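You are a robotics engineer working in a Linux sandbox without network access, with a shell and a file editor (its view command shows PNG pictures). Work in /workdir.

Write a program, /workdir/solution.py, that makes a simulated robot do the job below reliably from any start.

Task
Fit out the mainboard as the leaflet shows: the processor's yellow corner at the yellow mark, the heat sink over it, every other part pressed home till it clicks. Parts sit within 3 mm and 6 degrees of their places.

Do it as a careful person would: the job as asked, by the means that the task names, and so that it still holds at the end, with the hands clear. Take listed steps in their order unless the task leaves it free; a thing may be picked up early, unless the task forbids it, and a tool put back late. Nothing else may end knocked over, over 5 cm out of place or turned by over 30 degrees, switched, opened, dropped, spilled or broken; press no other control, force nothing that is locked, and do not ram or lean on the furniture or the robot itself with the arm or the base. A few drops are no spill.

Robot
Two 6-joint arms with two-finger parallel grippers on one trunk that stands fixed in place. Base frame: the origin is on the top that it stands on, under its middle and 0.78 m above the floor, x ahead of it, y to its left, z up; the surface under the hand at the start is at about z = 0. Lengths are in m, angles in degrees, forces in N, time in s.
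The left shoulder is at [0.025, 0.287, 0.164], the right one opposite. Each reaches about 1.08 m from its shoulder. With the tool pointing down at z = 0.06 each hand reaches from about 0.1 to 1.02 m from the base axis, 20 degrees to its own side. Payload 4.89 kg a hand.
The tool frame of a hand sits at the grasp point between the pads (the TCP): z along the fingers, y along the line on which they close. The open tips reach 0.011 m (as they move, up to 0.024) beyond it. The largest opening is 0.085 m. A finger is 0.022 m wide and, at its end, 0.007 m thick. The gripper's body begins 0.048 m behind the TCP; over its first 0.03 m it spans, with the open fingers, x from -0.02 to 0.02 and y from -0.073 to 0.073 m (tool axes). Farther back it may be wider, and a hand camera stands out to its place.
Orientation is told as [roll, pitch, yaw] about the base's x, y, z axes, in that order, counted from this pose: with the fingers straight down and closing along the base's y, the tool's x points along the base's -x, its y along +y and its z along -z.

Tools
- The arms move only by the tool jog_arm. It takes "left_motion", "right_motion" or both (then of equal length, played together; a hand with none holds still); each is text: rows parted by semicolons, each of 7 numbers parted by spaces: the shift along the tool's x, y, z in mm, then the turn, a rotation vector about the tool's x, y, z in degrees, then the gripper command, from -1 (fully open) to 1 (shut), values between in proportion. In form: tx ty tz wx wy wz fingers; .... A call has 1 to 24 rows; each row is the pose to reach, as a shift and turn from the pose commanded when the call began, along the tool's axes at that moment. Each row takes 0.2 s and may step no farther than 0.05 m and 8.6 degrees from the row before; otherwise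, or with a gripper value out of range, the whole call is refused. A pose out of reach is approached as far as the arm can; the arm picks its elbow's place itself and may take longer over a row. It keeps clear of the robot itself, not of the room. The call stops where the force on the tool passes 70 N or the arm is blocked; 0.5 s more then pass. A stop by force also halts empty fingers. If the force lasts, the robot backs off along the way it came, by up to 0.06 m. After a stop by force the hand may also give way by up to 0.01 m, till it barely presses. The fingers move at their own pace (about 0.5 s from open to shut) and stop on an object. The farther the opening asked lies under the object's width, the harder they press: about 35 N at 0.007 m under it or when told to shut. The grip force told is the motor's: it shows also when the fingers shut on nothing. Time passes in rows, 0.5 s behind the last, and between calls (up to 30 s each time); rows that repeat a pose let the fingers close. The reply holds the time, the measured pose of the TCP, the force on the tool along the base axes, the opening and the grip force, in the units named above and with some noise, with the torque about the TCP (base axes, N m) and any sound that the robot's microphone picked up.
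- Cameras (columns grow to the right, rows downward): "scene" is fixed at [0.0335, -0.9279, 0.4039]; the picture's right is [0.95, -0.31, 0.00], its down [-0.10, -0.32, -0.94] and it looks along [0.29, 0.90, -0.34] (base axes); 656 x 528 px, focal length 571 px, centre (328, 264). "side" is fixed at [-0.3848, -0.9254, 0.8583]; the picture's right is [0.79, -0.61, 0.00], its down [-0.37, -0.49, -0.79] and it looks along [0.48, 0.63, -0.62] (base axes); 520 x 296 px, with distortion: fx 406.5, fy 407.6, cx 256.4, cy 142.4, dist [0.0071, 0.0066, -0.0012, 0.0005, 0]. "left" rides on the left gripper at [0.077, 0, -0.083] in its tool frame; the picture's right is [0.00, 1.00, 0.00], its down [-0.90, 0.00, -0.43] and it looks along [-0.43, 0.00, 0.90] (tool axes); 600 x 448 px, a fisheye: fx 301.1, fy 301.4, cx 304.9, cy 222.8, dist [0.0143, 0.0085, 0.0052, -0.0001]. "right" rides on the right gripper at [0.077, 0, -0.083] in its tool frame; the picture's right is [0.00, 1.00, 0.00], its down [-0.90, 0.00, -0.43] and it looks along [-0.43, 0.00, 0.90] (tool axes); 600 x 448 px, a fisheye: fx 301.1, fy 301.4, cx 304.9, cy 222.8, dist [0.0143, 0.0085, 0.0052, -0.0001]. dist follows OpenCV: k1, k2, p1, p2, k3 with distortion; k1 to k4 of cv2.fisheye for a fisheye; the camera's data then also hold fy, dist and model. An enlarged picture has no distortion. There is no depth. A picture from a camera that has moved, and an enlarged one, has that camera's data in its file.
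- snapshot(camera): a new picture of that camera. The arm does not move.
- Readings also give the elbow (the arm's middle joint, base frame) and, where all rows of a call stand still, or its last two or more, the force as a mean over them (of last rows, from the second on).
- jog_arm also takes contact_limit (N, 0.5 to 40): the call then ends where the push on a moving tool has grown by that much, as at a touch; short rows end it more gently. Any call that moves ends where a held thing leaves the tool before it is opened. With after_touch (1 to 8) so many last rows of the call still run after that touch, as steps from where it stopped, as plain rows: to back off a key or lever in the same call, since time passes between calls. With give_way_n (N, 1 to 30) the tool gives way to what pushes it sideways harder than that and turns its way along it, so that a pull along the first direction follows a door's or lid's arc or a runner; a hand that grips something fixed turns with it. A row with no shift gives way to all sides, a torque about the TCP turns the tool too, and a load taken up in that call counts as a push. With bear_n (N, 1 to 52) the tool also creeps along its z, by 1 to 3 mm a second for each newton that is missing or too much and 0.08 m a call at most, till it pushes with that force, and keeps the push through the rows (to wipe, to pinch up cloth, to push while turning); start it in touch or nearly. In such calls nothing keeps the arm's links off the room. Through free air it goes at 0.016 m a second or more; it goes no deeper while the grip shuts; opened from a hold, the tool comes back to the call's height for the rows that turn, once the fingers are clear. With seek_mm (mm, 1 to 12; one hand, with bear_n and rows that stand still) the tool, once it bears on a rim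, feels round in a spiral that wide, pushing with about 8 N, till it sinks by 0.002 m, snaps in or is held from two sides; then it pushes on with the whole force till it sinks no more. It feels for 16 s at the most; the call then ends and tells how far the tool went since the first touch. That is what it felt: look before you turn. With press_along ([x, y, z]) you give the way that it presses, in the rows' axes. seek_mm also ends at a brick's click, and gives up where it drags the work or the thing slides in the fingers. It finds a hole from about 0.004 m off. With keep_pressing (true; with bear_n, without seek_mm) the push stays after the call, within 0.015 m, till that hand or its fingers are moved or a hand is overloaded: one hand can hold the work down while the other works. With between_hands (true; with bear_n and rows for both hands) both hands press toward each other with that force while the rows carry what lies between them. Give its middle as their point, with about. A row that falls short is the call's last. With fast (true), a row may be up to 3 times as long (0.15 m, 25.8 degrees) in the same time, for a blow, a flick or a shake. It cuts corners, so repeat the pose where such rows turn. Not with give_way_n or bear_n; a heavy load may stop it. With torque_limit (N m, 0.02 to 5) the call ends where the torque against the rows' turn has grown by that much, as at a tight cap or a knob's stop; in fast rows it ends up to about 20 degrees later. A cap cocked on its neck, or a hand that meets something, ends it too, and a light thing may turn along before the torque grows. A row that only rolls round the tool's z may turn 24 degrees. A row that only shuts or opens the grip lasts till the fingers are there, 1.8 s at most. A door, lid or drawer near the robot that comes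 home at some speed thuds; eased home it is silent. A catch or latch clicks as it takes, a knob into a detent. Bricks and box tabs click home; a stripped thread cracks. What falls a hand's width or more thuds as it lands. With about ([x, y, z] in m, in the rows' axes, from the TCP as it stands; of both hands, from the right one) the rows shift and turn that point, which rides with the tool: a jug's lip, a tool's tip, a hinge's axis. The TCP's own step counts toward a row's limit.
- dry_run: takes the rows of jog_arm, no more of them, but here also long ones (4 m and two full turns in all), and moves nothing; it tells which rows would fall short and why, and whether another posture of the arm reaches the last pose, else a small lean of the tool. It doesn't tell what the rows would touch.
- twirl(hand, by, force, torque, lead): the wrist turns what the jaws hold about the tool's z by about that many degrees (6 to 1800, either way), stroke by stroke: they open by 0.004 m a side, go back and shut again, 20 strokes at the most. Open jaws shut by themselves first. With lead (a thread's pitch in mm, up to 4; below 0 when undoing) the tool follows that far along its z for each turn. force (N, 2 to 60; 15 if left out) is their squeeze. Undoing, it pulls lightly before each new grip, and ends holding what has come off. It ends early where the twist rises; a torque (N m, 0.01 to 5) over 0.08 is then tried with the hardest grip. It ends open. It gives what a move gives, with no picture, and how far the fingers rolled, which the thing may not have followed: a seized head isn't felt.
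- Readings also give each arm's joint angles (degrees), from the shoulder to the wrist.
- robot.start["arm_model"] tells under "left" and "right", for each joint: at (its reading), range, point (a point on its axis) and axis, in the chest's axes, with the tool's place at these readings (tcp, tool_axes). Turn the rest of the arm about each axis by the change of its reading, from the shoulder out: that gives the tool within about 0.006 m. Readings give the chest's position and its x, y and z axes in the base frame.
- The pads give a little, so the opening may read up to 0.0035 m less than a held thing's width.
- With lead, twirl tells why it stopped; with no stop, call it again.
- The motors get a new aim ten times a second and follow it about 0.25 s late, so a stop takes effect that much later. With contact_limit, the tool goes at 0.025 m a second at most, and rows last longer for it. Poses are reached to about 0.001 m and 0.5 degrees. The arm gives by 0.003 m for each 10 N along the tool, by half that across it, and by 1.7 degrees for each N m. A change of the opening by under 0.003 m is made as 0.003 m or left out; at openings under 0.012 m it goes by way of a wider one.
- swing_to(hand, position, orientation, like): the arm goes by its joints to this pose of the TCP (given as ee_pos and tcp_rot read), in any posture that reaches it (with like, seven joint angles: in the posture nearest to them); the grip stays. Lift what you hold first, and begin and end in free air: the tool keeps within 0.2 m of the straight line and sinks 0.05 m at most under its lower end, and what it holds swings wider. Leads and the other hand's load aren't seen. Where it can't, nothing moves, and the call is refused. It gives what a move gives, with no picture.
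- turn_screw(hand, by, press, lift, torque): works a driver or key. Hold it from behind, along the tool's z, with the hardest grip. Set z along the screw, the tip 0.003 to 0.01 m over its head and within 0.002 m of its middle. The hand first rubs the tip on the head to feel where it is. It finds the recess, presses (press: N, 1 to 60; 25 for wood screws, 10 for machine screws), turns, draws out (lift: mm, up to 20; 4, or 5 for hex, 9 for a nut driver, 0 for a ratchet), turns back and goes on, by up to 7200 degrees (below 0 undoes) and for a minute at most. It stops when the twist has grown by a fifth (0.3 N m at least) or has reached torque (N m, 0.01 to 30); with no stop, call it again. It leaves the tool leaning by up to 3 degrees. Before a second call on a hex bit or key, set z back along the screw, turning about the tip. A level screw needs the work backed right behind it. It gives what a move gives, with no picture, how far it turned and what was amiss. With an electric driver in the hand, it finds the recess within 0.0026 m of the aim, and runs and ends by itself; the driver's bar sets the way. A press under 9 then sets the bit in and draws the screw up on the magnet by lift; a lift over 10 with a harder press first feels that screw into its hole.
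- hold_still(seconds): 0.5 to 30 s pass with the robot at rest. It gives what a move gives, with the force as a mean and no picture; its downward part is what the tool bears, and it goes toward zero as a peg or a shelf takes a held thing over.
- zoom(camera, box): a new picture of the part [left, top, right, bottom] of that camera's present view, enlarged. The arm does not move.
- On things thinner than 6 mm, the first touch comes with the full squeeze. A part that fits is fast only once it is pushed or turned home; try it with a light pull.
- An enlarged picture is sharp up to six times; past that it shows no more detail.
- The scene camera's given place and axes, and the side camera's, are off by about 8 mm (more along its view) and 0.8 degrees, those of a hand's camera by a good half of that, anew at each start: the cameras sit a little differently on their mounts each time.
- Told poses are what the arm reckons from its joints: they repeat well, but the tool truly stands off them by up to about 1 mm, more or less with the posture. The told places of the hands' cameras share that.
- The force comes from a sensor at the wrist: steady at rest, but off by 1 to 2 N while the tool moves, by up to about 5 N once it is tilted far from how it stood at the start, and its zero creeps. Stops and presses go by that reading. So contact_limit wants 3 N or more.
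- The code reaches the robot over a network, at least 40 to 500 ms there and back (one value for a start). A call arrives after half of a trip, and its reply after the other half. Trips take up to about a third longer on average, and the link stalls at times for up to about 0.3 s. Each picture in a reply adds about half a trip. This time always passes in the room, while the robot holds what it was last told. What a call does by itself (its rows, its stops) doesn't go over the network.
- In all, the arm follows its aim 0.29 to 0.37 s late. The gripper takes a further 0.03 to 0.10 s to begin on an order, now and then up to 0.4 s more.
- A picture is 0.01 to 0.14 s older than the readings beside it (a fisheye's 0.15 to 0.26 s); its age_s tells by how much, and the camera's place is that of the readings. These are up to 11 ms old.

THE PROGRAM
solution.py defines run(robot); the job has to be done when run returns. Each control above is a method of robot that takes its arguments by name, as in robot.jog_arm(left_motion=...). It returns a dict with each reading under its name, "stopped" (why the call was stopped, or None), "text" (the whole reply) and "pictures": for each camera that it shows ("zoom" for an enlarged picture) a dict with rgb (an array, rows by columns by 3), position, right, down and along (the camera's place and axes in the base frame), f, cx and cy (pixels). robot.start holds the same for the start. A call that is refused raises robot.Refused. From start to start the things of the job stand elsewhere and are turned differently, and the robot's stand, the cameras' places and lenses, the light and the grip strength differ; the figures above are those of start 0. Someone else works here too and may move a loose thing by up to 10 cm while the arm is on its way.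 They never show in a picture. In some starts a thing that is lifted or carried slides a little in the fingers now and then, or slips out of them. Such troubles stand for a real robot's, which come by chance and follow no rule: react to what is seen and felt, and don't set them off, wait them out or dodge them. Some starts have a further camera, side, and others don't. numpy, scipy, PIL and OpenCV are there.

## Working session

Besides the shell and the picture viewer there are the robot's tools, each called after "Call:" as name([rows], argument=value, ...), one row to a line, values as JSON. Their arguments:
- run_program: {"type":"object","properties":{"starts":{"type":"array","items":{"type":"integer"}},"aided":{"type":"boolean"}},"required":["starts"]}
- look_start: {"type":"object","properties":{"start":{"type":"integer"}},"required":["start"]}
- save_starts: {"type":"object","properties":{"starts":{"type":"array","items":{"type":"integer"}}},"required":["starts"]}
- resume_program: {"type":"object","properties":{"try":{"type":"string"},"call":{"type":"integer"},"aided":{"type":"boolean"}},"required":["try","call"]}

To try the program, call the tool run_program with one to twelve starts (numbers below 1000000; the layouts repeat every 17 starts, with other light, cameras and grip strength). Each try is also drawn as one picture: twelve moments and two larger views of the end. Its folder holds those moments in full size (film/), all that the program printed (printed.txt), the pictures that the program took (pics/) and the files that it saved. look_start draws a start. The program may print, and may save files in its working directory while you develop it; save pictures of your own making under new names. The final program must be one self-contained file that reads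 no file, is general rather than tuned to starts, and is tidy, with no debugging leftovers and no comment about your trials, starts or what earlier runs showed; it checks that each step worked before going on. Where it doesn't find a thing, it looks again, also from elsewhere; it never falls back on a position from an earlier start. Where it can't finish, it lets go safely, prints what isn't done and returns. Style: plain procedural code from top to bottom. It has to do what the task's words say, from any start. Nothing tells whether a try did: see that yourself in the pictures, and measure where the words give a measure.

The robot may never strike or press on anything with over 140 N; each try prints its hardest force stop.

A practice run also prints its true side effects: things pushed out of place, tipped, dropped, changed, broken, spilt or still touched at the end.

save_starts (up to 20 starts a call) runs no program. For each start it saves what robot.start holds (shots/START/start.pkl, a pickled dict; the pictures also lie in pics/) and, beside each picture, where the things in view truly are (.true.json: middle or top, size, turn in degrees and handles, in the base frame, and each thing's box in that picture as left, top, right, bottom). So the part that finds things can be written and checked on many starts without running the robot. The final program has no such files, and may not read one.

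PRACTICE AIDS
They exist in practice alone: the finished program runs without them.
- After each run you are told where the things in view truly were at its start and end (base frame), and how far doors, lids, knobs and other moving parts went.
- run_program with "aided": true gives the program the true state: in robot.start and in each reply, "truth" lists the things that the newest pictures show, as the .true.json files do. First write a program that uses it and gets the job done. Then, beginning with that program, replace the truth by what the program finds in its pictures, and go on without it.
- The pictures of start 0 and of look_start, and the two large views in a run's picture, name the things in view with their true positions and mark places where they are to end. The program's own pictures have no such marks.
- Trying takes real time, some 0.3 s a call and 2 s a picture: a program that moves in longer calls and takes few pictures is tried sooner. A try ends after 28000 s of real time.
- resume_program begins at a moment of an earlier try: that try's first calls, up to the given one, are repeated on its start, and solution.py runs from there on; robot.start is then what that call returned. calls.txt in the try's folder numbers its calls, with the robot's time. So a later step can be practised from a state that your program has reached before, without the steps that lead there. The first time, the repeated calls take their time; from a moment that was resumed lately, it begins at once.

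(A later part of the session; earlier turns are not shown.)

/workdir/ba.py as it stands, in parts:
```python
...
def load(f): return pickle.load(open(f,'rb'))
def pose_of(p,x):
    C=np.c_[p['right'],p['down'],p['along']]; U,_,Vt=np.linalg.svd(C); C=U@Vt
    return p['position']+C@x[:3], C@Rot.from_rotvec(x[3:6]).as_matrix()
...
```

View /workdir/v/t.png

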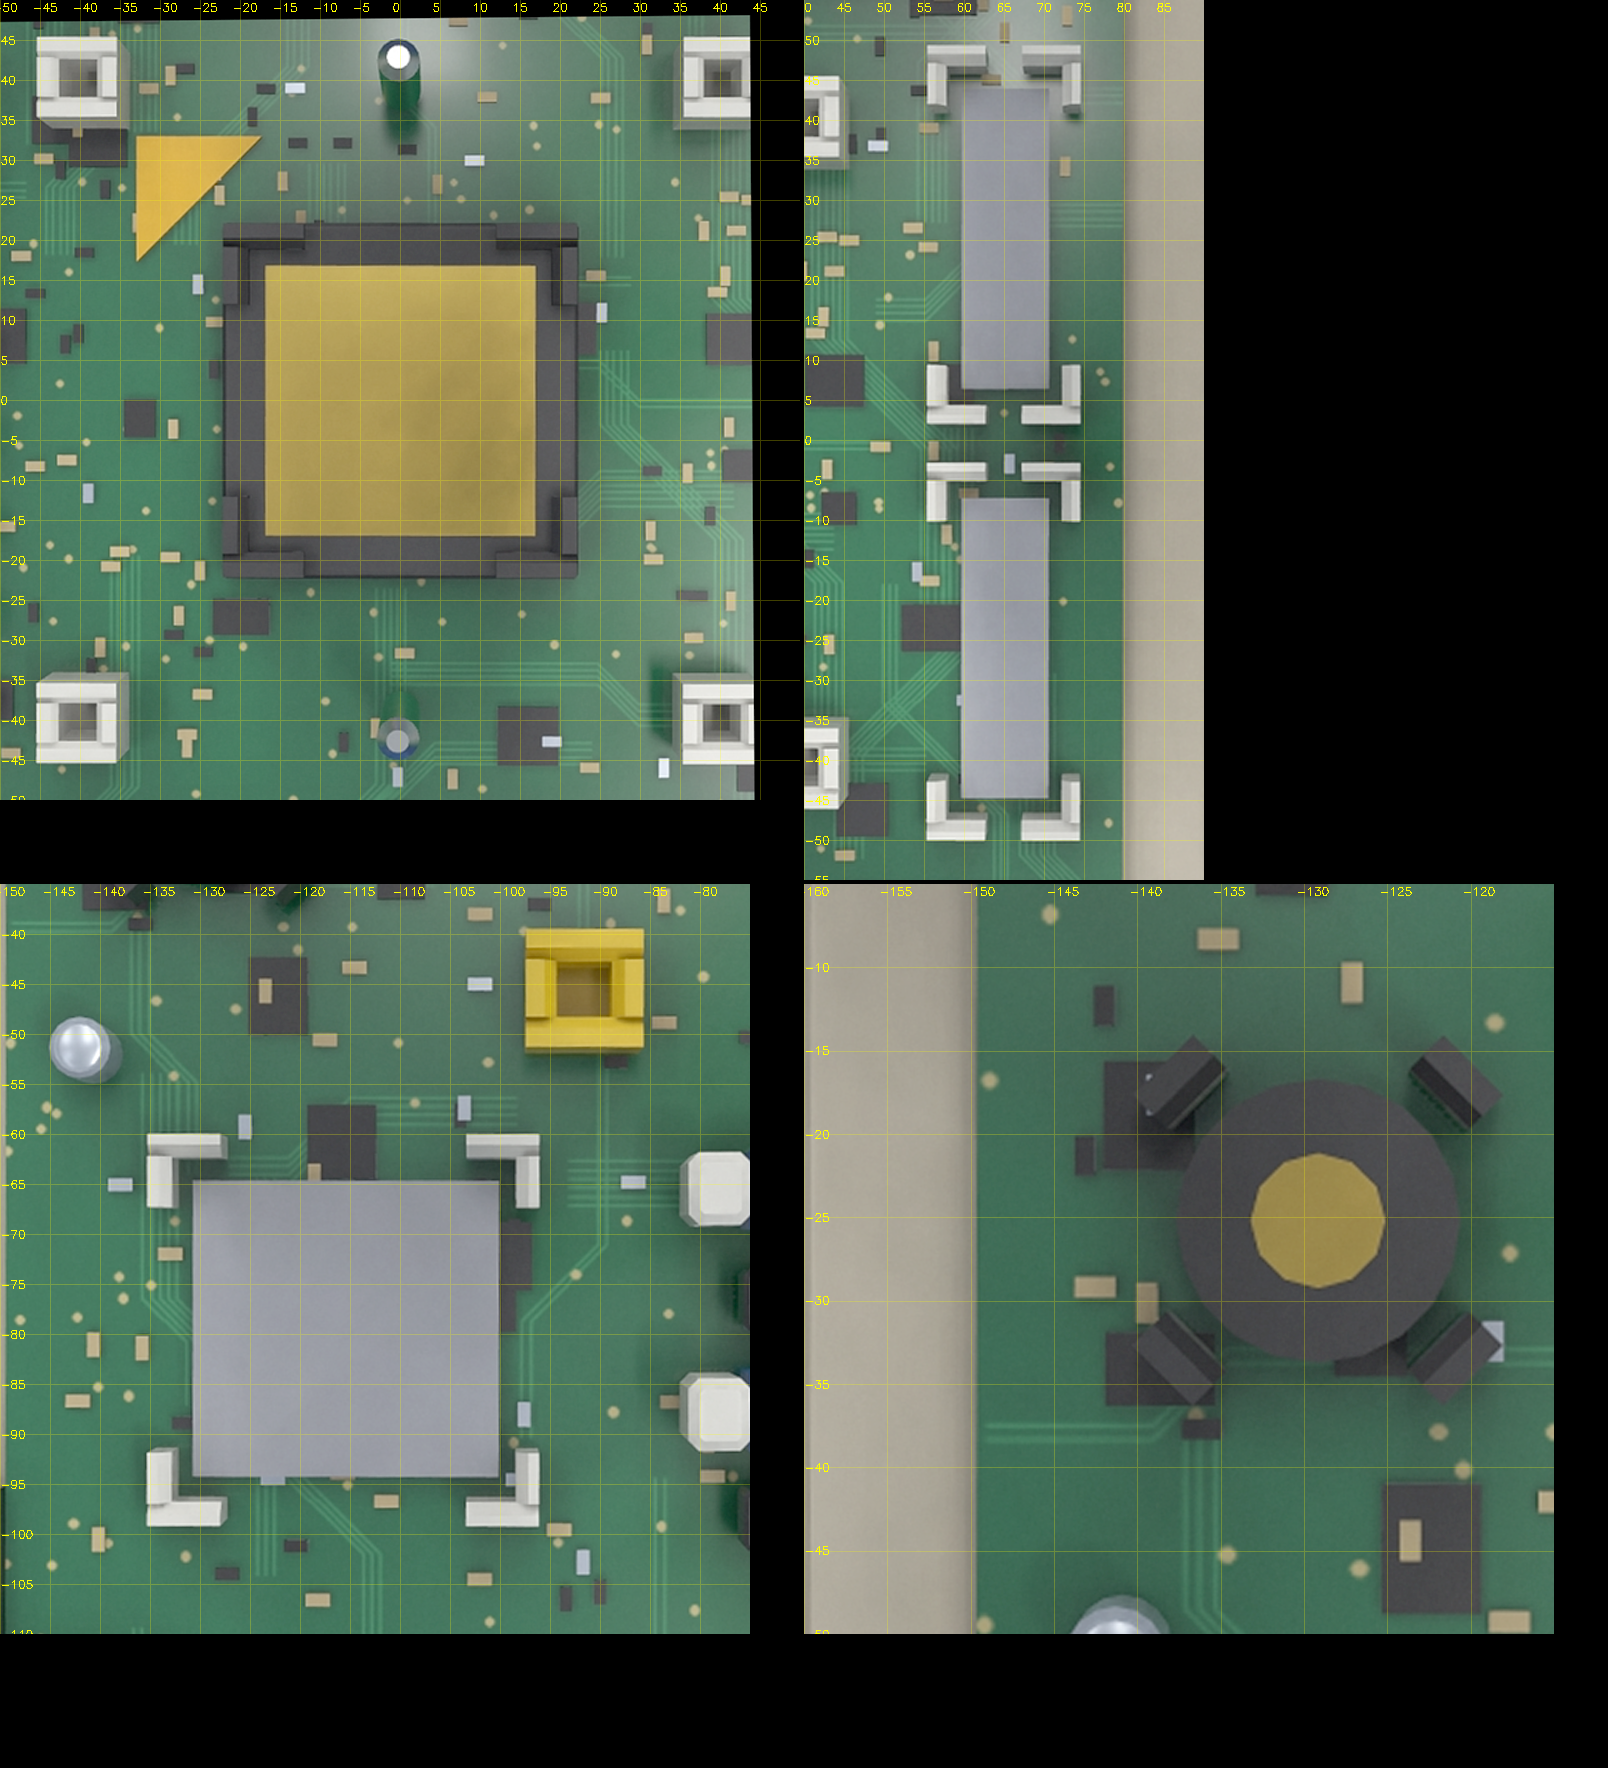

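View /workdir/v/t2.png

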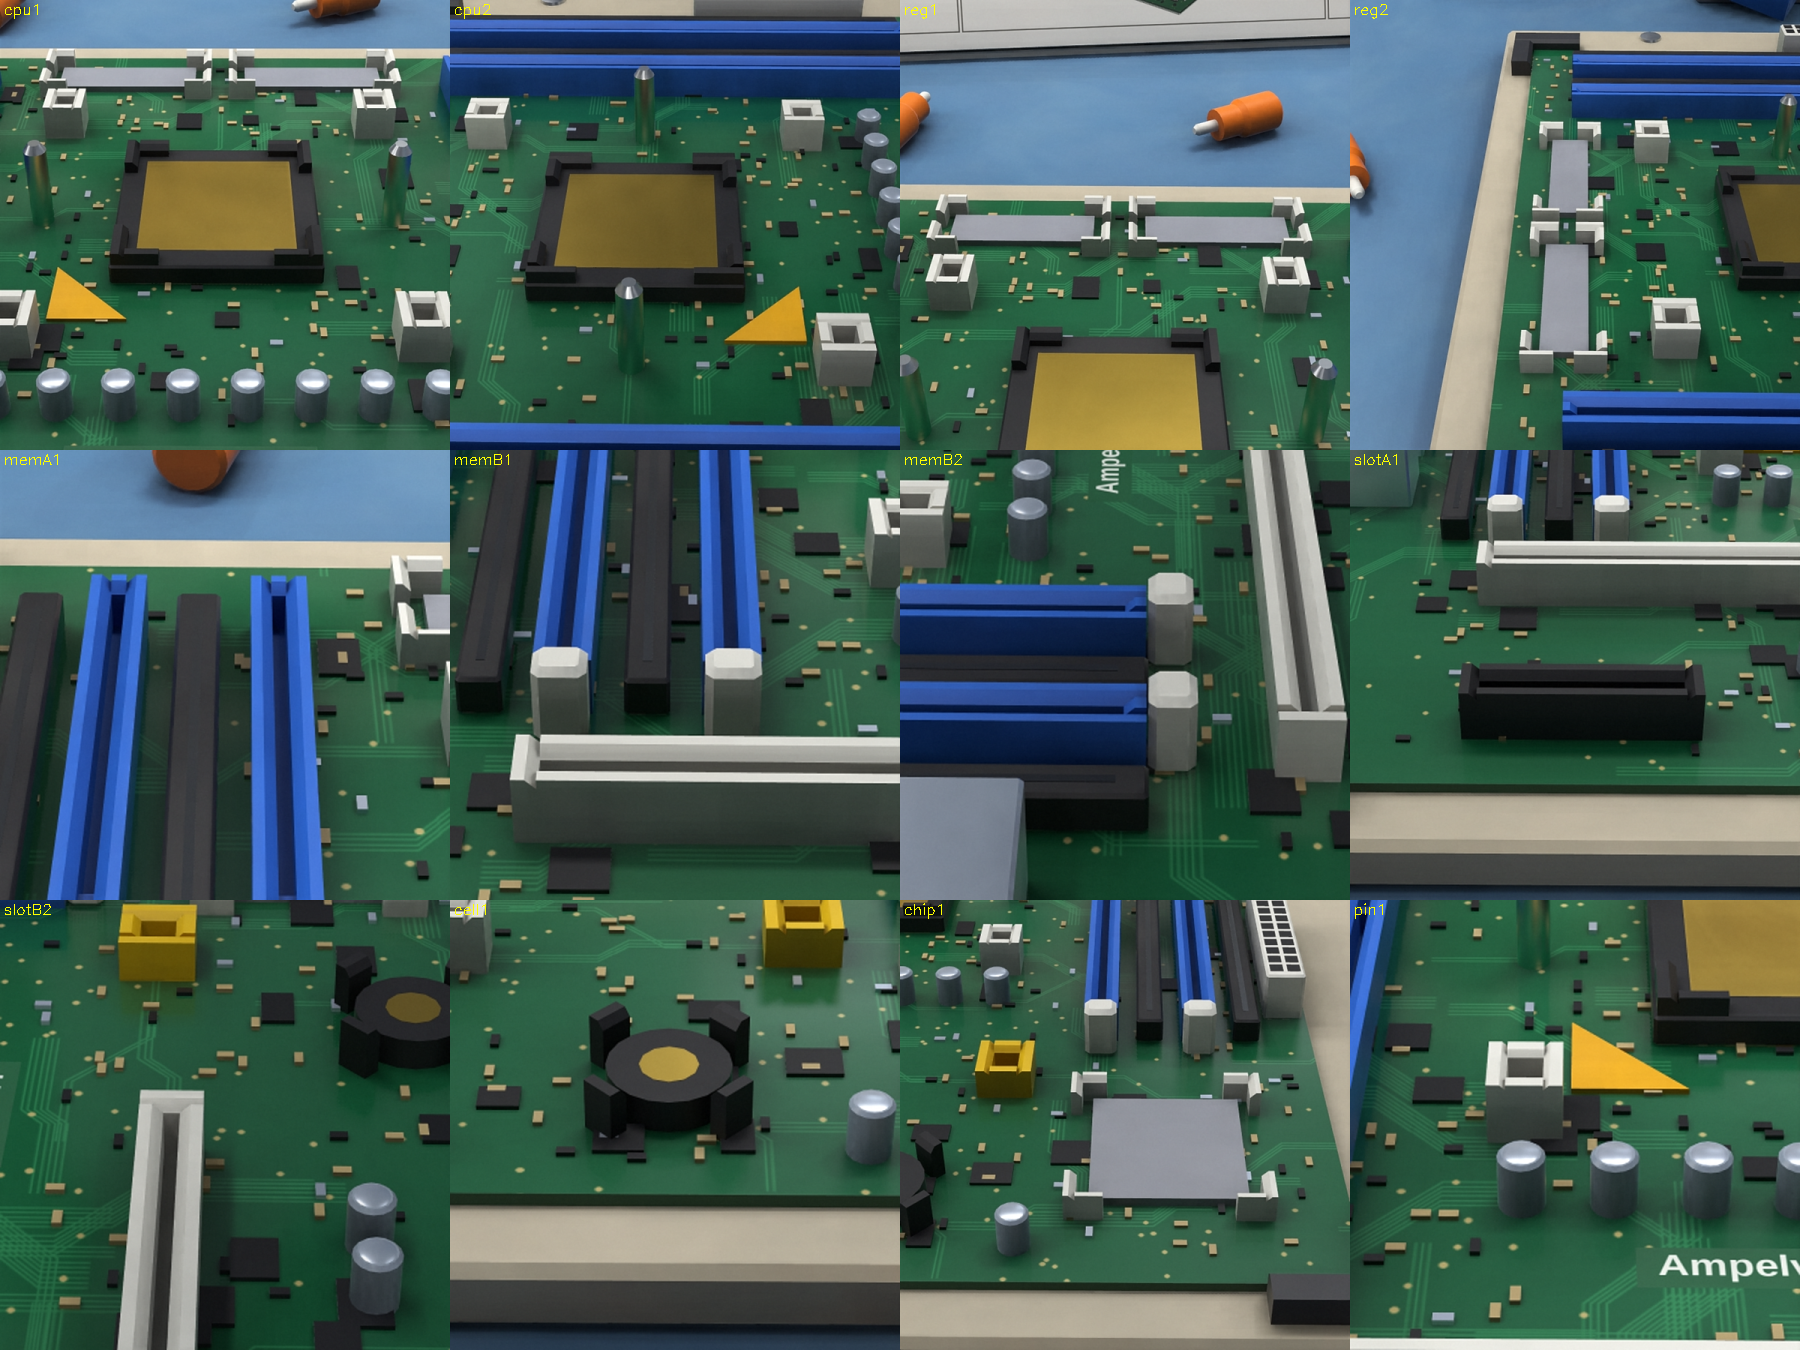

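```bash
cd /workdir; mkdir -p src; cat > src/a_geom.py <<'E'
"""Fits out the mainboard as its leaflet shows.

Lengths are in mm, angles in degrees, poses are 4 x 4 matrices in the base frame.
"""
import cv2
import numpy as np
from scipy.optimize import least_squares
from scipy.spatial import ConvexHull, cKDTree
from scipy.spatial.transform import Rotation

# ---------------------------------------------------------------- poses

EX, EY, EZ = np.eye(3)


def unit(v):
    v = np.asarray(v, float)
    return v / (np.linalg.norm(v, axis=-1, keepdims=True) + 1e-12)


def shift(x=0.0, y=0.0, z=0.0):
    pose = np.eye(4)
    pose[:3, 3] = x, y, z
    return pose


def turn(axis, degrees):
    pose = np.eye(4)
    pose[:3, :3] = Rotation.from_rotvec(unit(axis) * degrees, degrees=True).as_matrix()
    return pose


def frame(origin, x_axis, z_axis):
    """The pose with this z axis, and its x axis as near to the given one as can be."""
    z = unit(z_axis)
    x = unit(x_axis - z * (z @ x_axis))
    pose = shift(*origin)
    pose[:3, :3] = np.column_stack([x, np.cross(z, x), z])
    return pose


def inverse(pose):
    back = np.eye(4)
    back[:3, :3] = pose[:3, :3].T
    back[:3, 3] = -pose[:3, :3].T @ pose[:3, 3]
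    return back


def apply(pose, points):
    return np.asarray(points, float) @ pose[:3, :3].T + pose[:3, 3]


def from_step(step):
    """The pose for a shift (mm) and a rotation vector (degrees)."""
    pose = shift(*step[:3])
    pose[:3, :3] = Rotation.from_rotvec(step[3:], degrees=True).as_matrix()
    return pose


def to_step(pose):
    return np.r_[pose[:3, 3], Rotation.from_matrix(pose[:3, :3]).as_rotvec(degrees=True)]


def angle_between(a, b):
    return np.degrees(np.arccos(np.clip(unit(a) @ unit(b), -1, 1)))


def heading(v):
    return np.degrees(np.arctan2(v[1], v[0]))


def wrapped(degrees, period=360.0):
    return (degrees + period / 2) % period - period / 2


# ---------------------------------------------------------------- shapes made of convex pieces


def box(x0, x1, y0, y1, z0, z1):
    return np.array([[x, y, z] for x in (x0, x1) for y in (y0, y1) for z in (z0, z1)], float)


def block(x, y, length, width, z0, z1):
    return box(x - length / 2, x + length / 2, y - width / 2, y + width / 2, z0, z1)


def cone(r0, r1, z0, z1, x=0.0, y=0.0, sides=24):
    a = np.arange(sides) * 2 * np.pi / sides
    return np.vstack([np.c_[x + r * np.cos(a), y + r * np.sin(a), np.full(sides, z)] for r, z in ((r0, z0), (r1, z1))])


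def prism(outline, z0, z1):
    return np.array([[x, y, z] for x, y in outline for z in (z0, z1)], float)


def make_shape(pieces, spacing=1.0):
    """Lists each convex piece's planes, and points along its edges with the normals of the two faces there."""
    corners = np.vstack(pieces)
    planes, rows, first = [], [], 0
    for number, piece in enumerate(pieces):
        hull = ConvexHull(piece)
        planes.append(np.unique(hull.equations.round(5), axis=0))
        for a, neighbours in enumerate(hull.neighbors):
            for k, b in enumerate(neighbours):
                n1, n2 = hull.equations[a, :3], hull.equations[b, :3]
                if b > a and n1 @ n2 < 0.9999:
                    i, j = np.delete(hull.simplices[a], k)
                    count = max(1, round(np.linalg.norm(piece[i] - piece[j]) / spacing))
                    rows += [[first + i, first + j, (n + 0.5) / count, number, *n1, *n2] for n in range(count)]
        first += len(piece)
    rows = np.array(rows)
    ends, share = rows[:, :2].astype(int), rows[:, 2:3]
    start, stop = corners[ends[:, 0]], corners[ends[:, 1]]
    return dict(pieces=pieces, corners=corners, planes=planes, ends=ends, share=share, piece=rows[:, 3].astype(int),
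                points=start + share * (stop - start), along=unit(stop - start), n1=rows[:, 4:7], n2=rows[:, 7:10])


def entry_depth(planes, origins, rays):
    """How far along each ray it enters a convex piece; infinite where it misses."""
    slope = rays @ planes[:, :3].T
    height = origins @ planes[:, :3].T + planes[:, 3]
    t = -height / np.where(np.abs(slope) < 1e-9, 1e-9, slope)
    enter = np.where(slope < 0, t, -np.inf).max(axis=1)
    leave = np.where(slope > -1e-9, t, np.inf).min(axis=1)
    return np.where((enter < leave) & (leave > 0), enter, np.inf)


def hidden(shape, pose, points, eye):
    """Which of these points the shape hides from the eye."""
    back = inverse(pose)
    points, eye = apply(back, points), apply(back, eye)
    blocked = np.zeros(len(points), bool)
    for planes in shape["planes"]:
        blocked |= entry_depth(planes, points, eye - points) < 1
    return blocked
E
cat > src/b_fit.py <<'E'


# ---------------------------------------------------------------- pictures and fitting shapes to them


def project(view, points):
    q = apply(inverse(view["pose"]), points)
    flat = q[..., :2] / np.maximum(q[..., 2:], 1e-6)
    if "dist" in view:
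        r = np.hypot(q[..., 0], q[..., 1])[..., None] + 1e-9
        theta = np.arctan2(r, q[..., 2:])
        flat = q[..., :2] / r * theta * np.polyval([*view["dist"][::-1], 1], theta ** 2)
    return flat * view["f"] + view["centre"]


def rays(view, pixels):
    """Directions, in the base frame, of the rays through these pixels of an enlarged picture."""
    flat = (np.asarray(pixels, float) - view["centre"]) / view["f"]
    return unit(np.concatenate([flat, np.ones(flat.shape[:-1] + (1,))], axis=-1)) @ view["pose"][:3, :3].T


def on_level(view, pixels, z):
    eye, ray = view["pose"][:3, 3], rays(view, pixels)
    return eye + ray * (z - eye[2]) / ray[..., 2:]


def in_picture(view, pixels, margin=3):
    rows, columns = view["rgb"].shape[:2]
    return (pixels >= margin).all(axis=-1) & (pixels[..., 0] < columns - margin) & (pixels[..., 1] < rows - margin)


def sample(image, pixels):
    grid = pixels.reshape(pixels.shape[0], -1, 2).astype(np.float32)
    values = cv2.remap(image, grid, None, cv2.INTER_LINEAR, borderMode=cv2.BORDER_REPLICATE)
    return values.reshape(pixels.shape[:-1] + image.shape[2:])


def edge_image(view):
    """The picture on a scale on which edges between dark faces count too."""
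    if "edges" not in view:
        view["edges"] = np.sqrt(cv2.GaussianBlur(view["rgb"].astype(np.float32), (0, 0), 0.9) + 8)
    return view["edges"]


def visible_edges(shape, pose, view):
    """Numbers of the shape's edge points that this picture shows."""
    eye = view["pose"][:3, 3]
    to_eye = unit(apply(inverse(pose), eye) - shape["points"])
    facing1, facing2 = (np.sum(shape[n] * to_eye, axis=1) for n in ("n1", "n2"))
    crease = (np.sum(shape["n1"] * shape["n2"], axis=1) < 0.8) & (facing1 > 0) & (facing2 > 0)
    chosen = np.flatnonzero((crease | (facing1 * facing2 < 0)) & (np.abs(np.sum(shape["along"] * to_eye, axis=1)) < 0.97))
    chosen = chosen[in_picture(view, project(view, apply(pose, shape["points"][chosen])))]
    lifted = apply(pose, shape["points"][chosen] + 0.06 * unit(shape["n1"] + shape["n2"])[chosen])
    covered = hidden(shape, pose, lifted, eye)
    for other, other_pose in view["covers"]:
        covered |= hidden(other, other_pose, lifted, eye)
    return chosen[~covered]


def match_edges(shape, pose, view, chosen, reach):
    """Looks across each edge point, as far as reach, for the picture's edge.

    Gives the normal of the plane through the eye and the edge found, and how clear that edge is (0 to 1).
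    """
    points = apply(pose, shape["points"][chosen])
    at = project(view, points)
    along = unit(project(view, points + 0.1 * shape["along"][chosen] @ pose[:3, :3].T) - at)
    across = np.c_[-along[:, 1], along[:, 0]]
    span = max(2.5, reach * view["f"] / np.median(np.linalg.norm(points - view["pose"][:3, 3], axis=1)))
    offsets = np.arange(-np.ceil(span) - 2, np.ceil(span) + 3)
    line = at[:, None] + offsets[:, None] * across[:, None]
    profile = sum(sample(edge_image(view), line + s * along[:, None]) for s in (-2, 0, 2)) / 3
    slope = np.linalg.norm(profile[:, 2:] - profile[:, :-2], axis=2) / 2
    before, middle, after = slope[:, :-2], slope[:, 1:-1], slope[:, 2:]
    clear = np.where((middle >= before) & (middle > after), middle ** 2 / (middle ** 2 + 0.2 ** 2), 0)
    best = np.argmax(clear * np.exp(-(offsets[2:-2] / span) ** 2), axis=1)
    before, middle, after, clear = (a[np.arange(len(best)), best] for a in (before, middle, after, clear))
    fraction = np.clip((before - after) / (2 * (before - 2 * middle + after) - 1e-9), -0.5, 0.5)
    found = at + (offsets[2:-2][best] + fraction)[:, None] * across
    return unit(np.cross(rays(view, found), rays(view, found + along))), clear


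def fit_edges(shape, pose, views, slack, reaches=(2.0, 1.2, 0.7, 0.5), axes=None):
    """Moves the shape till its edges lie on the pictures' edges.

    slack tells how far it may well be off: three shifts and three turns about the given axes (else its own).
    Gives the pose, and the share of its edges that the pictures bear out.
    """
    axes = pose if axes is None else axes
    moved, score = np.zeros(6), 0.0
    stiffness = np.diag(1 / np.maximum(np.array(slack, float), 1e-3) ** 2)
    for reach in reaches:
        seen = []
        for view in views:
            chosen = visible_edges(shape, pose, view)
            if len(chosen) > 3:
                seen.append((chosen, *match_edges(shape, pose, view, chosen, reach),
                             np.tile(view["pose"][:3, 3], (len(chosen), 1))))
        if not seen:
            return pose, 0.0
        chosen, normals, clear, eyes = (np.concatenate(column) for column in zip(*seen))
        for _ in range(5):
            points = apply(pose, shape["points"][chosen])
            miss = np.sum(normals * (points - eyes), axis=1)
            weight = clear / (1 + (miss / (0.4 * reach)) ** 2) ** 2 / 0.5 ** 2
            local = normals @ axes[:3, :3]
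            slopes = np.c_[local, np.radians(np.cross(apply(inverse(axes), points), local))]
            step = -np.linalg.solve(slopes.T @ (slopes * weight[:, None]) + stiffness,
                                    slopes.T @ (weight * miss) + stiffness @ moved)
            pose = axes @ from_step(step) @ inverse(axes) @ pose
            moved += step
        score = np.mean(clear * np.exp(-(miss / 0.35) ** 2))
    return pose, score
E
cat > dev.py <<'E'
import pickle,glob
for _f in ('a_geom','b_fit'): exec(open(f'/workdir/src/{_f}.py').read())
from ba import pose_of
CAL={h:np.load(f'/workdir/cal_{h}_1.npy') for h in('left','right')}
def oldview(f,h):
    p=pickle.load(open(f,'rb')); o,C=pose_of(p,CAL[h]); T=np.eye(4); T[:3,:3]=C; T[:3,3]=o*1000
    return dict(rgb=p['rgb'],pose=T,f=p['f'],centre=np.array([p['cx']-.5,p['cy']-.5]),covers=[],raw=p)
def overlay(view,items,scale=1,gain=1.3):
    im=(255*(view['rgb'][:,:,::-1]/255.)**(1/gain)).astype('u1'); im=cv2.resize(im,None,fx=scale,fy=scale,interpolation=cv2.INTER_CUBIC)
    for it in items:
        shape,pose=it[:2]; col=it[2] if len(it)>2 else (255,0,255)
        for u in project(view,apply(pose,shape['points'][visible_edges(shape,pose,view)])):
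            u=(u+.5)*scale-.5; cv2.circle(im,(int(u[0]*16),int(u[1]*16)),12,col,-1,cv2.LINE_AA,4)
    return im
def sheet(ims,cols,out='/workdir/v/t.png',size=None):
    if size: ims=[cv2.resize(i,None,fx=size/max(i.shape),fy=size/max(i.shape),interpolation=cv2.INTER_AREA) for i in ims]
    H=max(i.shape[0] for i in ims); W=max(i.shape[1] for i in ims)
    ims=[np.pad(i,((0,H-i.shape[0]+2),(0,W-i.shape[1]+2),(0,0))) for i in ims]
    while len(ims)%cols: ims.append(np.zeros_like(ims[0]))
    cv2.imwrite(out,np.vstack([np.hstack(ims[i:i+cols]) for i in range(0,len(ims),cols)]))
def fit_params(gen,par,views,reaches=(2,1.5,1,.7,.5,.4),spacing=0.7,pervw=0.0):
    """gen(**par)-> list of pieces in the base frame"""
    names=list(par); x=np.array([par[k] for k in names],float); x0=x.copy(); I=np.eye(4)
    for reach in reaches:
        sh=make_shape(gen(**dict(zip(names,x))),spacing); seen=[]
        for k,v in enumerate(views):
            ch=visible_edges(sh,I,v)
            if len(ch)>3: seen.append((ch,*match_edges(sh,I,v,ch,reach),np.tile(v['pose'][:3,3],(len(ch),1))))
        ch,N,cl,E=(np.concatenate(c) for c in zip(*seen))
        def res(x):
            V=np.vstack(gen(**dict(zip(names,x)))); e=sh['ends'][ch]; P=V[e[:,0]]+sh['share'][ch]*(V[e[:,1]]-V[e[:,0]])
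            return np.r_[np.sum(N*(P-E),1)*np.sqrt(cl),(x-x0)*0.03]
        x=least_squares(res,x,loss='cauchy',f_scale=0.25*reach,max_nfev=8).x
    r=res(x)[:len(ch)]
    print({k:round(float(v),2) for k,v in zip(names,x)},'score %.2f'%np.mean(cl*np.exp(-(r/.35)**2)))
    return make_shape(gen(**dict(zip(names,x))),1.0)
def placed(pieces,x,y,z=0,yaw=0,T=None):
    M=shift(x,y,z)@turn(EZ,yaw)@(np.eye(4) if T is None else T); return [apply(M,p) for p in pieces]
np.set_printoptions(suppress=True,precision=2,linewidth=160)
E
cat > m1.py <<'E'
from dev import *
d='runs/006_start1/'; I=np.eye(4); ims=[]
def do(n,gen,par,ks=(0,1,2,3),h='right',show=(0,1),**kw):
    vs=[oldview(d+f'{n}{k}.pkl',h) for k in ks]; print(n,end=' '); sh=fit_params(gen,par,vs,**kw)
    for k in show: ims.append(overlay(vs[k],[(sh,I)]))
do('cpu',lambda x,y,z,yaw,a,t,lx,ly,h,tx,ty,tl: placed([block(0,0,a,a,0,t),block(0,0,lx,ly,t,h),prism([(-tx,ty),(-tx+tl,ty),(-tx,ty-tl)],h,h+.1)],x,y,z,yaw),dict(x=280,y=-222,z=15,yaw=0,a=37.5,t=1.6,lx=36.5,ly=29,h=4.5,tx=17,ty=13.5,tl=11),show=(1,))
do('cell',lambda x,y,z,r,h: placed([cone(r,r,0,h)],x,y,z),dict(x=280,y=-280,z=15,r=10,h=3.2),show=(1,))
def sink(x,y,yaw,a,t,c,z0,z1,z2,r,z3,g,w,hr):
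    P=[block(0,0,a,a,0,t),block(0,0,c,c,z0,z1),cone(r,r,z1,z3)]
    for sx in(-1,1):
        for sy in(-1,1): P+=[box(sx*c/2,sx*(c/2-g),sy*c/2,sy*(c/2-w),z1,z2),box(sx*c/2,sx*(c/2-w),sy*c/2,sy*(c/2-g),z1,z2),cone(hr,hr,t,t+.05,40*sx,40*sy,12)]
        P+=[cone(hr,hr,t,t+.05,0,40*sx,12)]
    return placed(P,x,y,0,yaw)
do('sink',sink,dict(x=480,y=-250,yaw=6,a=96,t=3,c=56,z0=27,z1=30,z2=35,r=12,z3=30.5,g=10,w=3,hr=3),show=(0,1))
do('fan',lambda x,y,yaw,a,h,r,R,h2: placed([block(0,0,a,a,0,h),cone(R,R,h,h+.05),cone(r,r,h,h+h2)],x,y,0,yaw),dict(x=554,y=-406,yaw=171,a=50,h=15,r=9,R=23.5,h2=.1),show=(1,))
def fins(a,b,h,t,f,n): return [block(0,0,a,b,0,t)]+[block(0,y,a,f,t,h) for y in np.linspace(-b/2+f/2,b/2-f/2,n)]
do('chip',lambda x,y,yaw,a,b,h,t,f: placed(fins(a,b,h,t,f,9),x,y,0,yaw),dict(x=149,y=-237,yaw=21+90,a=34,b=34,h=18,t=2.5,f=1.3),show=(2,))
do('reg',lambda x,y,z,yaw,a,b,h,t,f: placed(fins(a,b,h,t,f,11),x,y,z,yaw,turn(EY,90)@shift(0,0,-12)),dict(x=361,y=-356,z=15,yaw=135,a=14,b=42,h=24,t=2.5,f=1.3),ks=(0,1,3),show=(1,))
do('beep',lambda x,y,z,yaw,r,l,s,q: placed([cone(r,r,0,l),cone(q,q,-s+1,0),cone(q-.8,q,-s,-s+1)],x,y,z,yaw,turn(EY,90)@shift(0,0,-3.5)),dict(x=214,y=-201,z=7,yaw=0,r=7,l=12.5,s=5.5,q=2.4),show=(2,))
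do('pin',lambda x,y,z,yaw,r,r2,a,b,l,s,q: placed([cone(r,r,b,l-.8),cone(r,r-.8,l-.8,l),cone(r2,r,a,b),cone(r2,r2,0,a),cone(q,q,-s+1.5,0),cone(q-.9,q,-s,-s+1.5)],x,y,z,yaw,turn(EY,90)@shift(0,0,-8)),dict(x=374,y=-466,z=7,yaw=-43,r=7,r2=5.5,a=8,b=10,l=24,s=8,q=2),ks=(0,1,3),show=(2,))
sheet(ims,3,size=500)
E
python3 m1.py
```

```text
cpu {'x': 279.76, 'y': -221.36, 'z': 15.44, 'yaw': -0.26, 'a': 37.55, 't': 0.12, 'lx': 36.48, 'ly': 29.05, 'h': 3.4, 'tx': 18.2, 'ty': 13.47, 'tl': 11.97} score 0.70
cell {'x': 279.61, 'y': -279.28, 'z': 15.1, 'r': 9.95, 'h': 2.54} score 0.76
sink {'x': 479.59, 'y': -249.0, 'yaw': 5.63, 'a': 95.92, 't': 2.81, 'c': 55.7, 'z0': 26.78, 'z1': 29.75, 'z2': 34.67, 'r': 12.03, 'z3': 29.89, 'g': 11.66, 'w': 2.85, 'hr': 2.84} score 0.68
fan {'x': 553.72, 'y': -405.21, 'yaw': 171.1, 'a': 50.0, 'h': 14.72, 'r': 9.0, 'R': 22.95, 'h2': 0.1} score 0.72
chip {'x': 148.25, 'y': -236.48, 'yaw': 110.87, 'a': 33.71, 'b': 33.91, 'h': 17.46, 't': 2.19, 'f': 1.44} score 0.88
reg {'x': 360.02, 'y': -354.82, 'z': 14.66, 'yaw': 134.44, 'a': 13.68, 'b': 41.87, 'h': 23.68, 't': 0.01, 'f': 1.44} score 0.82
beep {'x': 213.78, 'y': -200.06, 'z': 6.62, 'yaw': -4.31, 'r': 6.99, 'l': 11.51, 's': 5.4, 'q': 2.36} score 0.80
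pin {'x': 373.65, 'y': -465.37, 'z': 6.02, 'yaw': -43.52, 'r': 6.85, 'r2': 5.57, 'a': 8.04, 'b': 10.04, 'l': 23.88, 's': 8.53, 'q': 2.02} score 0.68
```

View /workdir/v/t.png

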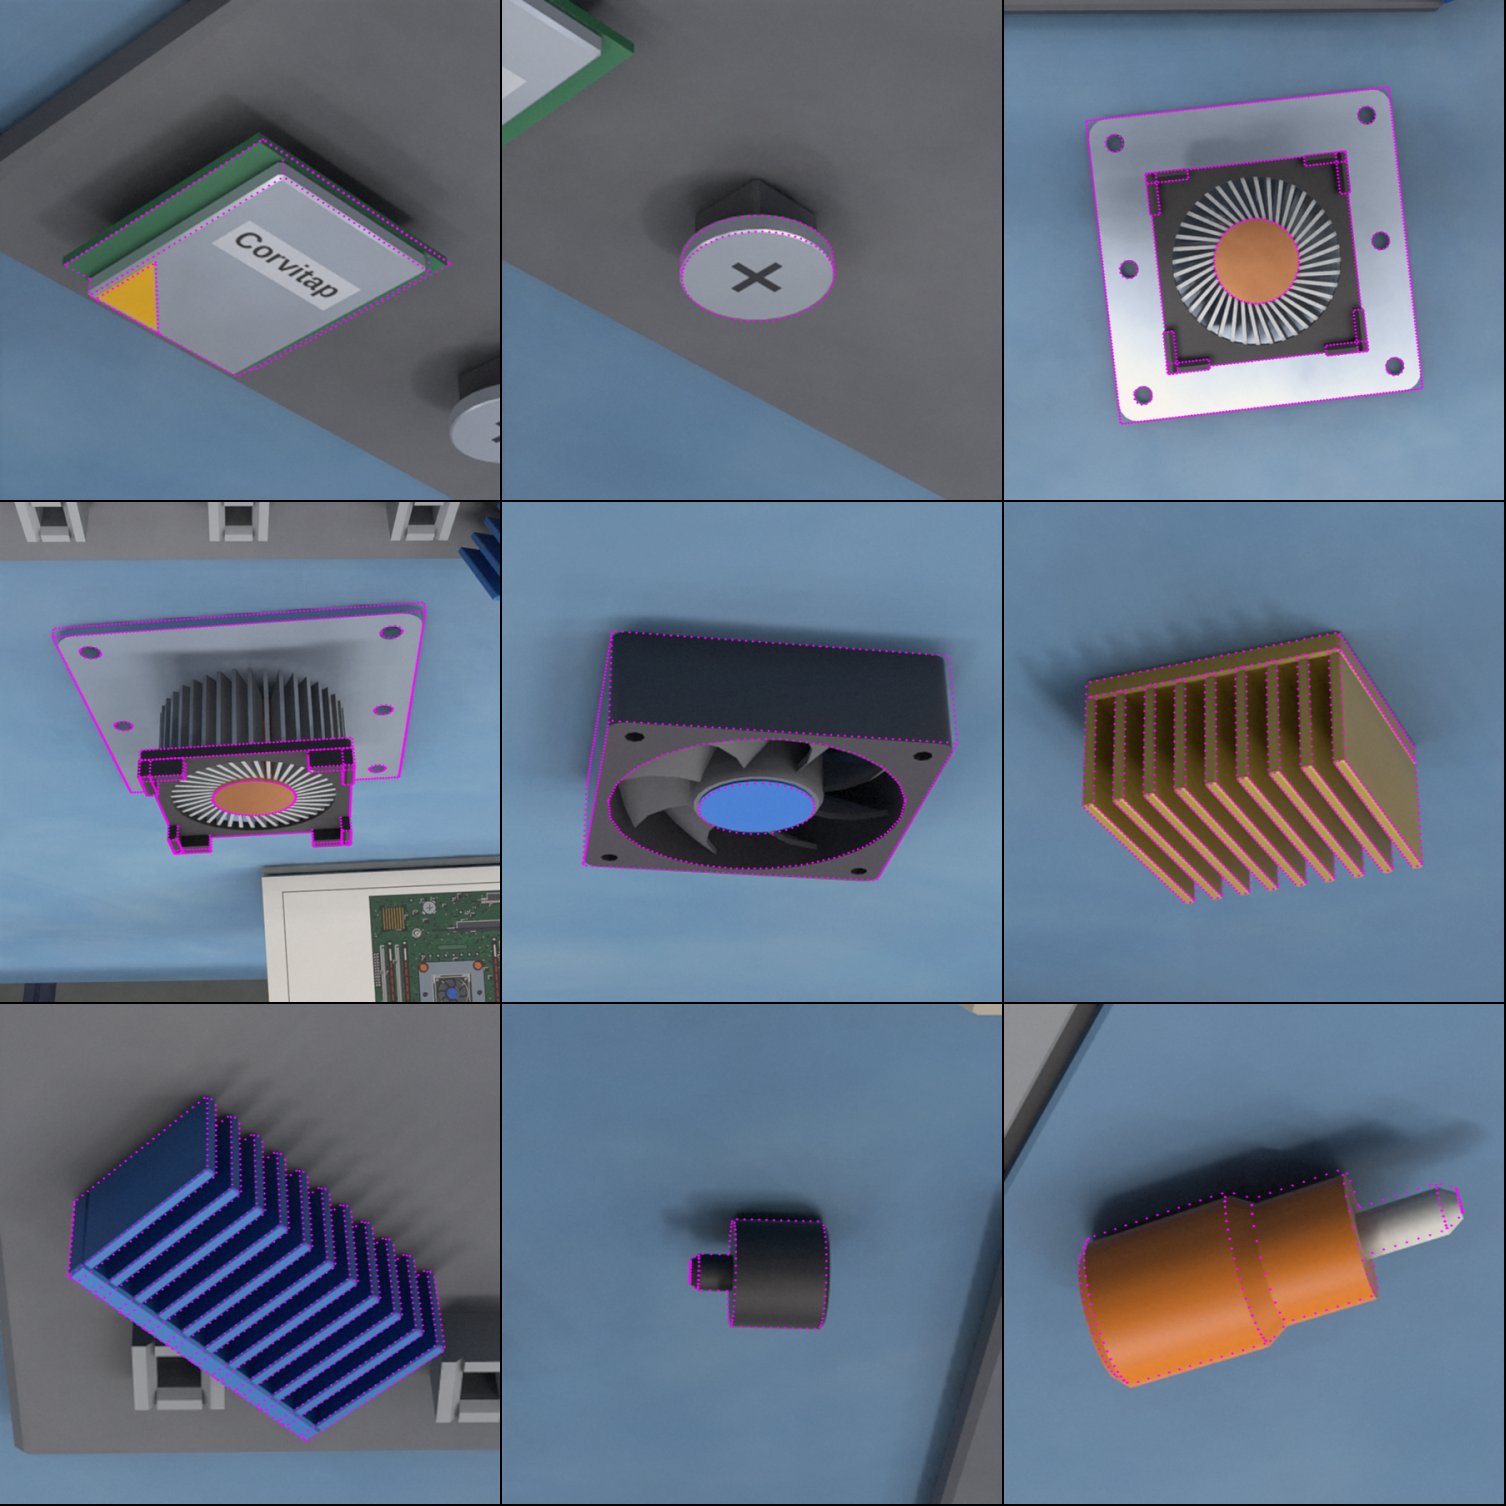

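```bash
cd /workdir; cat > m2.py <<'E'
from dev import *
I=np.eye(4); ims=[]
def do(n,gen,par,ks=(0,1,2,3),h='right',show=(),d='runs/006_start1/',names=None,**kw):
    vs=[oldview(d+f'{m}{k}.pkl',h) for m in (names or [n]) for k in ks]; print(n,end=' '); sh=fit_params(gen,par,vs,**kw)
    for k in show: ims.append(overlay(vs[k],[(sh,I)]))
sm=(.7,.5,.4,.3)
def fins(a,b,h,t,f,n): return [block(0,0,a,b,0,t)]+[block(0,y,a,f,t,h) for y in np.linspace(-b/2+f/2,b/2-f/2,n)]
def slot(x,y,l,w,g,h): return [block(x,y,l,w,0,h),block(x,y,l-2*g,w-2*g,h-1.6,h+.02)]
def well(a,b,z,ha,hb,c):
    # four chamfered walls; outer a x b, hole ha x hb, top z, chamfer c
    P=[]
    for s in(-1,1):
        P+=[np.array([[x,s*yy,zz] for x in(-a/2,a/2) for yy,zz in((b/2,z-7),(b/2,z),(hb/2+c,z),(hb/2,z-c),(hb/2,z-7))])]
        P+=[np.array([[s*xx,y,zz] for y in(-hb/2,hb/2) for xx,zz in((a/2,z-7),(a/2,z),(ha/2+c,z),(ha/2,z-c),(ha/2,z-7))])]
    return P
if __name__=='__main__':
  do('cpu',lambda x,y,z,yaw,a,t,lx,ly,h,tx,ty,tl: placed([block(0,0,a,a,0,t),block(0,0,lx,ly,t,h),prism([(-tx,ty),(-tx+tl,ty),(-tx,ty-tl)],h,h+.1)],x,y,z,yaw),dict(x=279.7,y=-221.3,z=14.7,yaw=-.3,a=37.5,t=1.6,lx=36,ly=29,h=4.4,tx=17,ty=13.5,tl=11),reaches=sm,show=(1,))
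  do('reg',lambda x,y,z,yaw,a,b,h,t,f: placed(fins(a,b,h,t,f,11),x,y,z,yaw,turn(EY,90)@shift(0,0,-12)),dict(x=360,y=-354.8,z=14.7,yaw=134.4,a=13.8,b=42,h=23.8,t=2.5,f=1.4),ks=(0,1,3),reaches=sm)
  do('pin',lambda x,y,z,yaw,r,r2,a,b,l,s,q: placed([cone(r,r,b,l-.8),cone(r,r-.8,l-.8,l),cone(r2,r,a,b),cone(r2,r2,0,a),cone(q,q,-s+1.5,0),cone(q-.9,q,-s,-s+1.5)],x,y,z,yaw,turn(EY,90)@shift(0,0,-8)),dict(x=373.6,y=-465.3,z=6.7,yaw=-43.5,r=7,r2=5.5,a=8,b=10,l=24,s=8,q=2),ks=(0,1),reaches=sm,show=(1,))
  do('sock',lambda x,y,yaw,z,a,h,c,p: placed(well(a,a,z,h,h,c),x,y,0,yaw)+placed(well(a,a,z,h,h,c),x,y+p,0,yaw),dict(x=382,y=-285,yaw=0,z=17,a=11,h=5,c=1.6,p=36),ks=(0,1,3),show=(0,1),reaches=(3,2,1.5,1,.7,.5))
  D='runs/007_start1/'; kw=dict(h='left',d=D)
  do('pin',lambda x,y,z,a,h,c: placed(well(a,a,z,h,h,c),x,y),dict(x=354.5,y=39.8,z=21,a=10.6,h=4.6,c=1.6),show=(1,),**kw,reaches=(1,.7,.5,.4))
  def cpu(x,y,yaw,z,g,a,z1,z2,zp,tx,tl,tz,sz):
      P=[block(0,0,a,a,12,z1),block(0,0,g,g,z1,z),prism([(-tx,tx),(-tx+tl,tx),(-tx,tx-tl)],12,tz)]
      for s in(-1,1):
          P+=[cone(2.5,1.2,zp-2.5,zp,0,40*s,12)]
          for t in(-1,1): P+=[box(s*a/2,s*12,t*a/2,t*(a/2-1.5),z1,z2),box(s*a/2,s*(a/2-1.5),t*a/2,t*12,z1,z2),block(40*s,40*t,10.6,10.6,12,sz)]
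      return placed(P,x,y,0,yaw)
  do('cpu',cpu,dict(x=394.7,y=0,yaw=.3,z=16.9,g=34,a=44.4,z1=16.5,z2=20,zp=32,tx=34,tl=16,tz=13,sz=21),show=(2,),**kw,reaches=(1.5,1,.7,.5,.4))
  def clips(x,y,a,b,pa,pb,zp,zc,g):
      P=[block(0,0,pa,pb,12,zp)]
      for s in(-1,1):
          for t in(-1,1): P+=[box(s*a/2,s*(a/2-g),t*b/2,t*(b/2-1),12,zc),box(s*a/2,s*(a/2-1),t*b/2,t*(b/2-g),12,zc)]
      return placed(P,x,y)
  do('reg',lambda x,y,y2,a,b,pa,pb,zp,zc,g:clips(x,y,a,b,pa,pb,zp,zc,g)+clips(x,y2,a,b,pa,pb,zp,zc,g),dict(x=459.7,y=25.7,y2=-26,a=19.2,b=47.2,pa=11,pb=38,zp=14,zc=18,g=7),show=(1,),**kw,reaches=(1.5,1,.7,.5,.4))
  do('chip',clips,dict(x=279.5,y=-80,a=39.2,b=39.2,pa=31,pb=30,zp=14,zc=18,g=7),show=(1,),**kw,reaches=(1.5,1,.7,.5,.4))
  do('chip',lambda x,y,z,a,h,c: placed(well(a,a,z,h,h,c),x,y),dict(x=303.5,y=-46,z=19,a=11.6,h=5.6,c=1.6),**kw,reaches=(1,.7,.5,.4))
  do('cell',lambda x,y,z,r,q,zc,rc: [cone(r,r,12,z,x,y),cone(q,q,z,z+.1,x,y,12)]+[p for k in range(4) for p in placed([box(rc-1.3,rc,-2.5,2.5,12,zc)],x,y,0,45+90*k)],dict(x=265.7,y=-26,z=16.5,r=8.5,q=4,zc=20,rc=13.2),show=(1,),**kw,reaches=(1,.7,.5,.4))
  sheet(ims,3,size=500)
E
python3 m2.py
```

```text
cpu {'x': 279.78, 'y': -221.36, 'z': 14.48, 'yaw': -0.29, 'a': 37.54, 't': 1.09, 'lx': 36.44, 'ly': 29.06, 'h': 4.42, 'tx': 17.71, 'ty': 13.48, 'tl': 11.46} score 0.71
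reg {'x': 360.0, 'y': -354.83, 'z': 14.66, 'yaw': 134.52, 'a': 13.67, 'b': 41.94, 'h': 23.66, 't': 2.29, 'f': 1.48} score 0.84
pin {'x': 373.59, 'y': -465.34, 'z': 6.0, 'yaw': -43.56, 'r': 6.86, 'r2': 5.58, 'a': 8.05, 'b': 10.04, 'l': 23.89, 's': 8.49, 'q': 2.03} score 0.75
sock {'x': 382.73, 'y': -285.09, 'yaw': 0.11, 'z': 16.46, 'a': 13.77, 'h': 3.03, 'c': 0.04, 'p': 35.94} score 0.40
pin {'x': 354.61, 'y': 39.82, 'z': 21.32, 'a': 9.95, 'h': 4.73, 'c': 0.78} score 0.78
cpu {'x': 394.72, 'y': 0.0, 'yaw': 0.48, 'z': 16.97, 'g': 34.16, 'a': 44.15, 'z1': 16.85, 'z2': 19.82, 'zp': 33.31, 'tx': 34.08, 'tl': 16.24, 'tz': 12.82, 'sz': 21.32} score 0.68
reg {'x': 459.63, 'y': 25.92, 'y2': -26.07, 'a': 19.09, 'b': 47.04, 'pa': 11.13, 'pb': 38.16, 'zp': 14.02, 'zc': 18.01, 'g': 7.28} score 0.70
chip {'x': 279.58, 'y': -80.21, 'a': 39.0, 'b': 39.06, 'pa': 31.09, 'pb': 30.09, 'zp': 14.14, 'zc': 18.14, 'g': 7.27} score 0.73
chip {'x': 303.42, 'y': -46.13, 'z': 19.02, 'a': 11.67, 'h': 5.53, 'c': 1.21} score 0.80
cell {'x': 265.66, 'y': -26.1, 'z': 16.84, 'r': 8.54, 'q': 4.08, 'zc': 19.62, 'rc': 12.94} score 0.69
```

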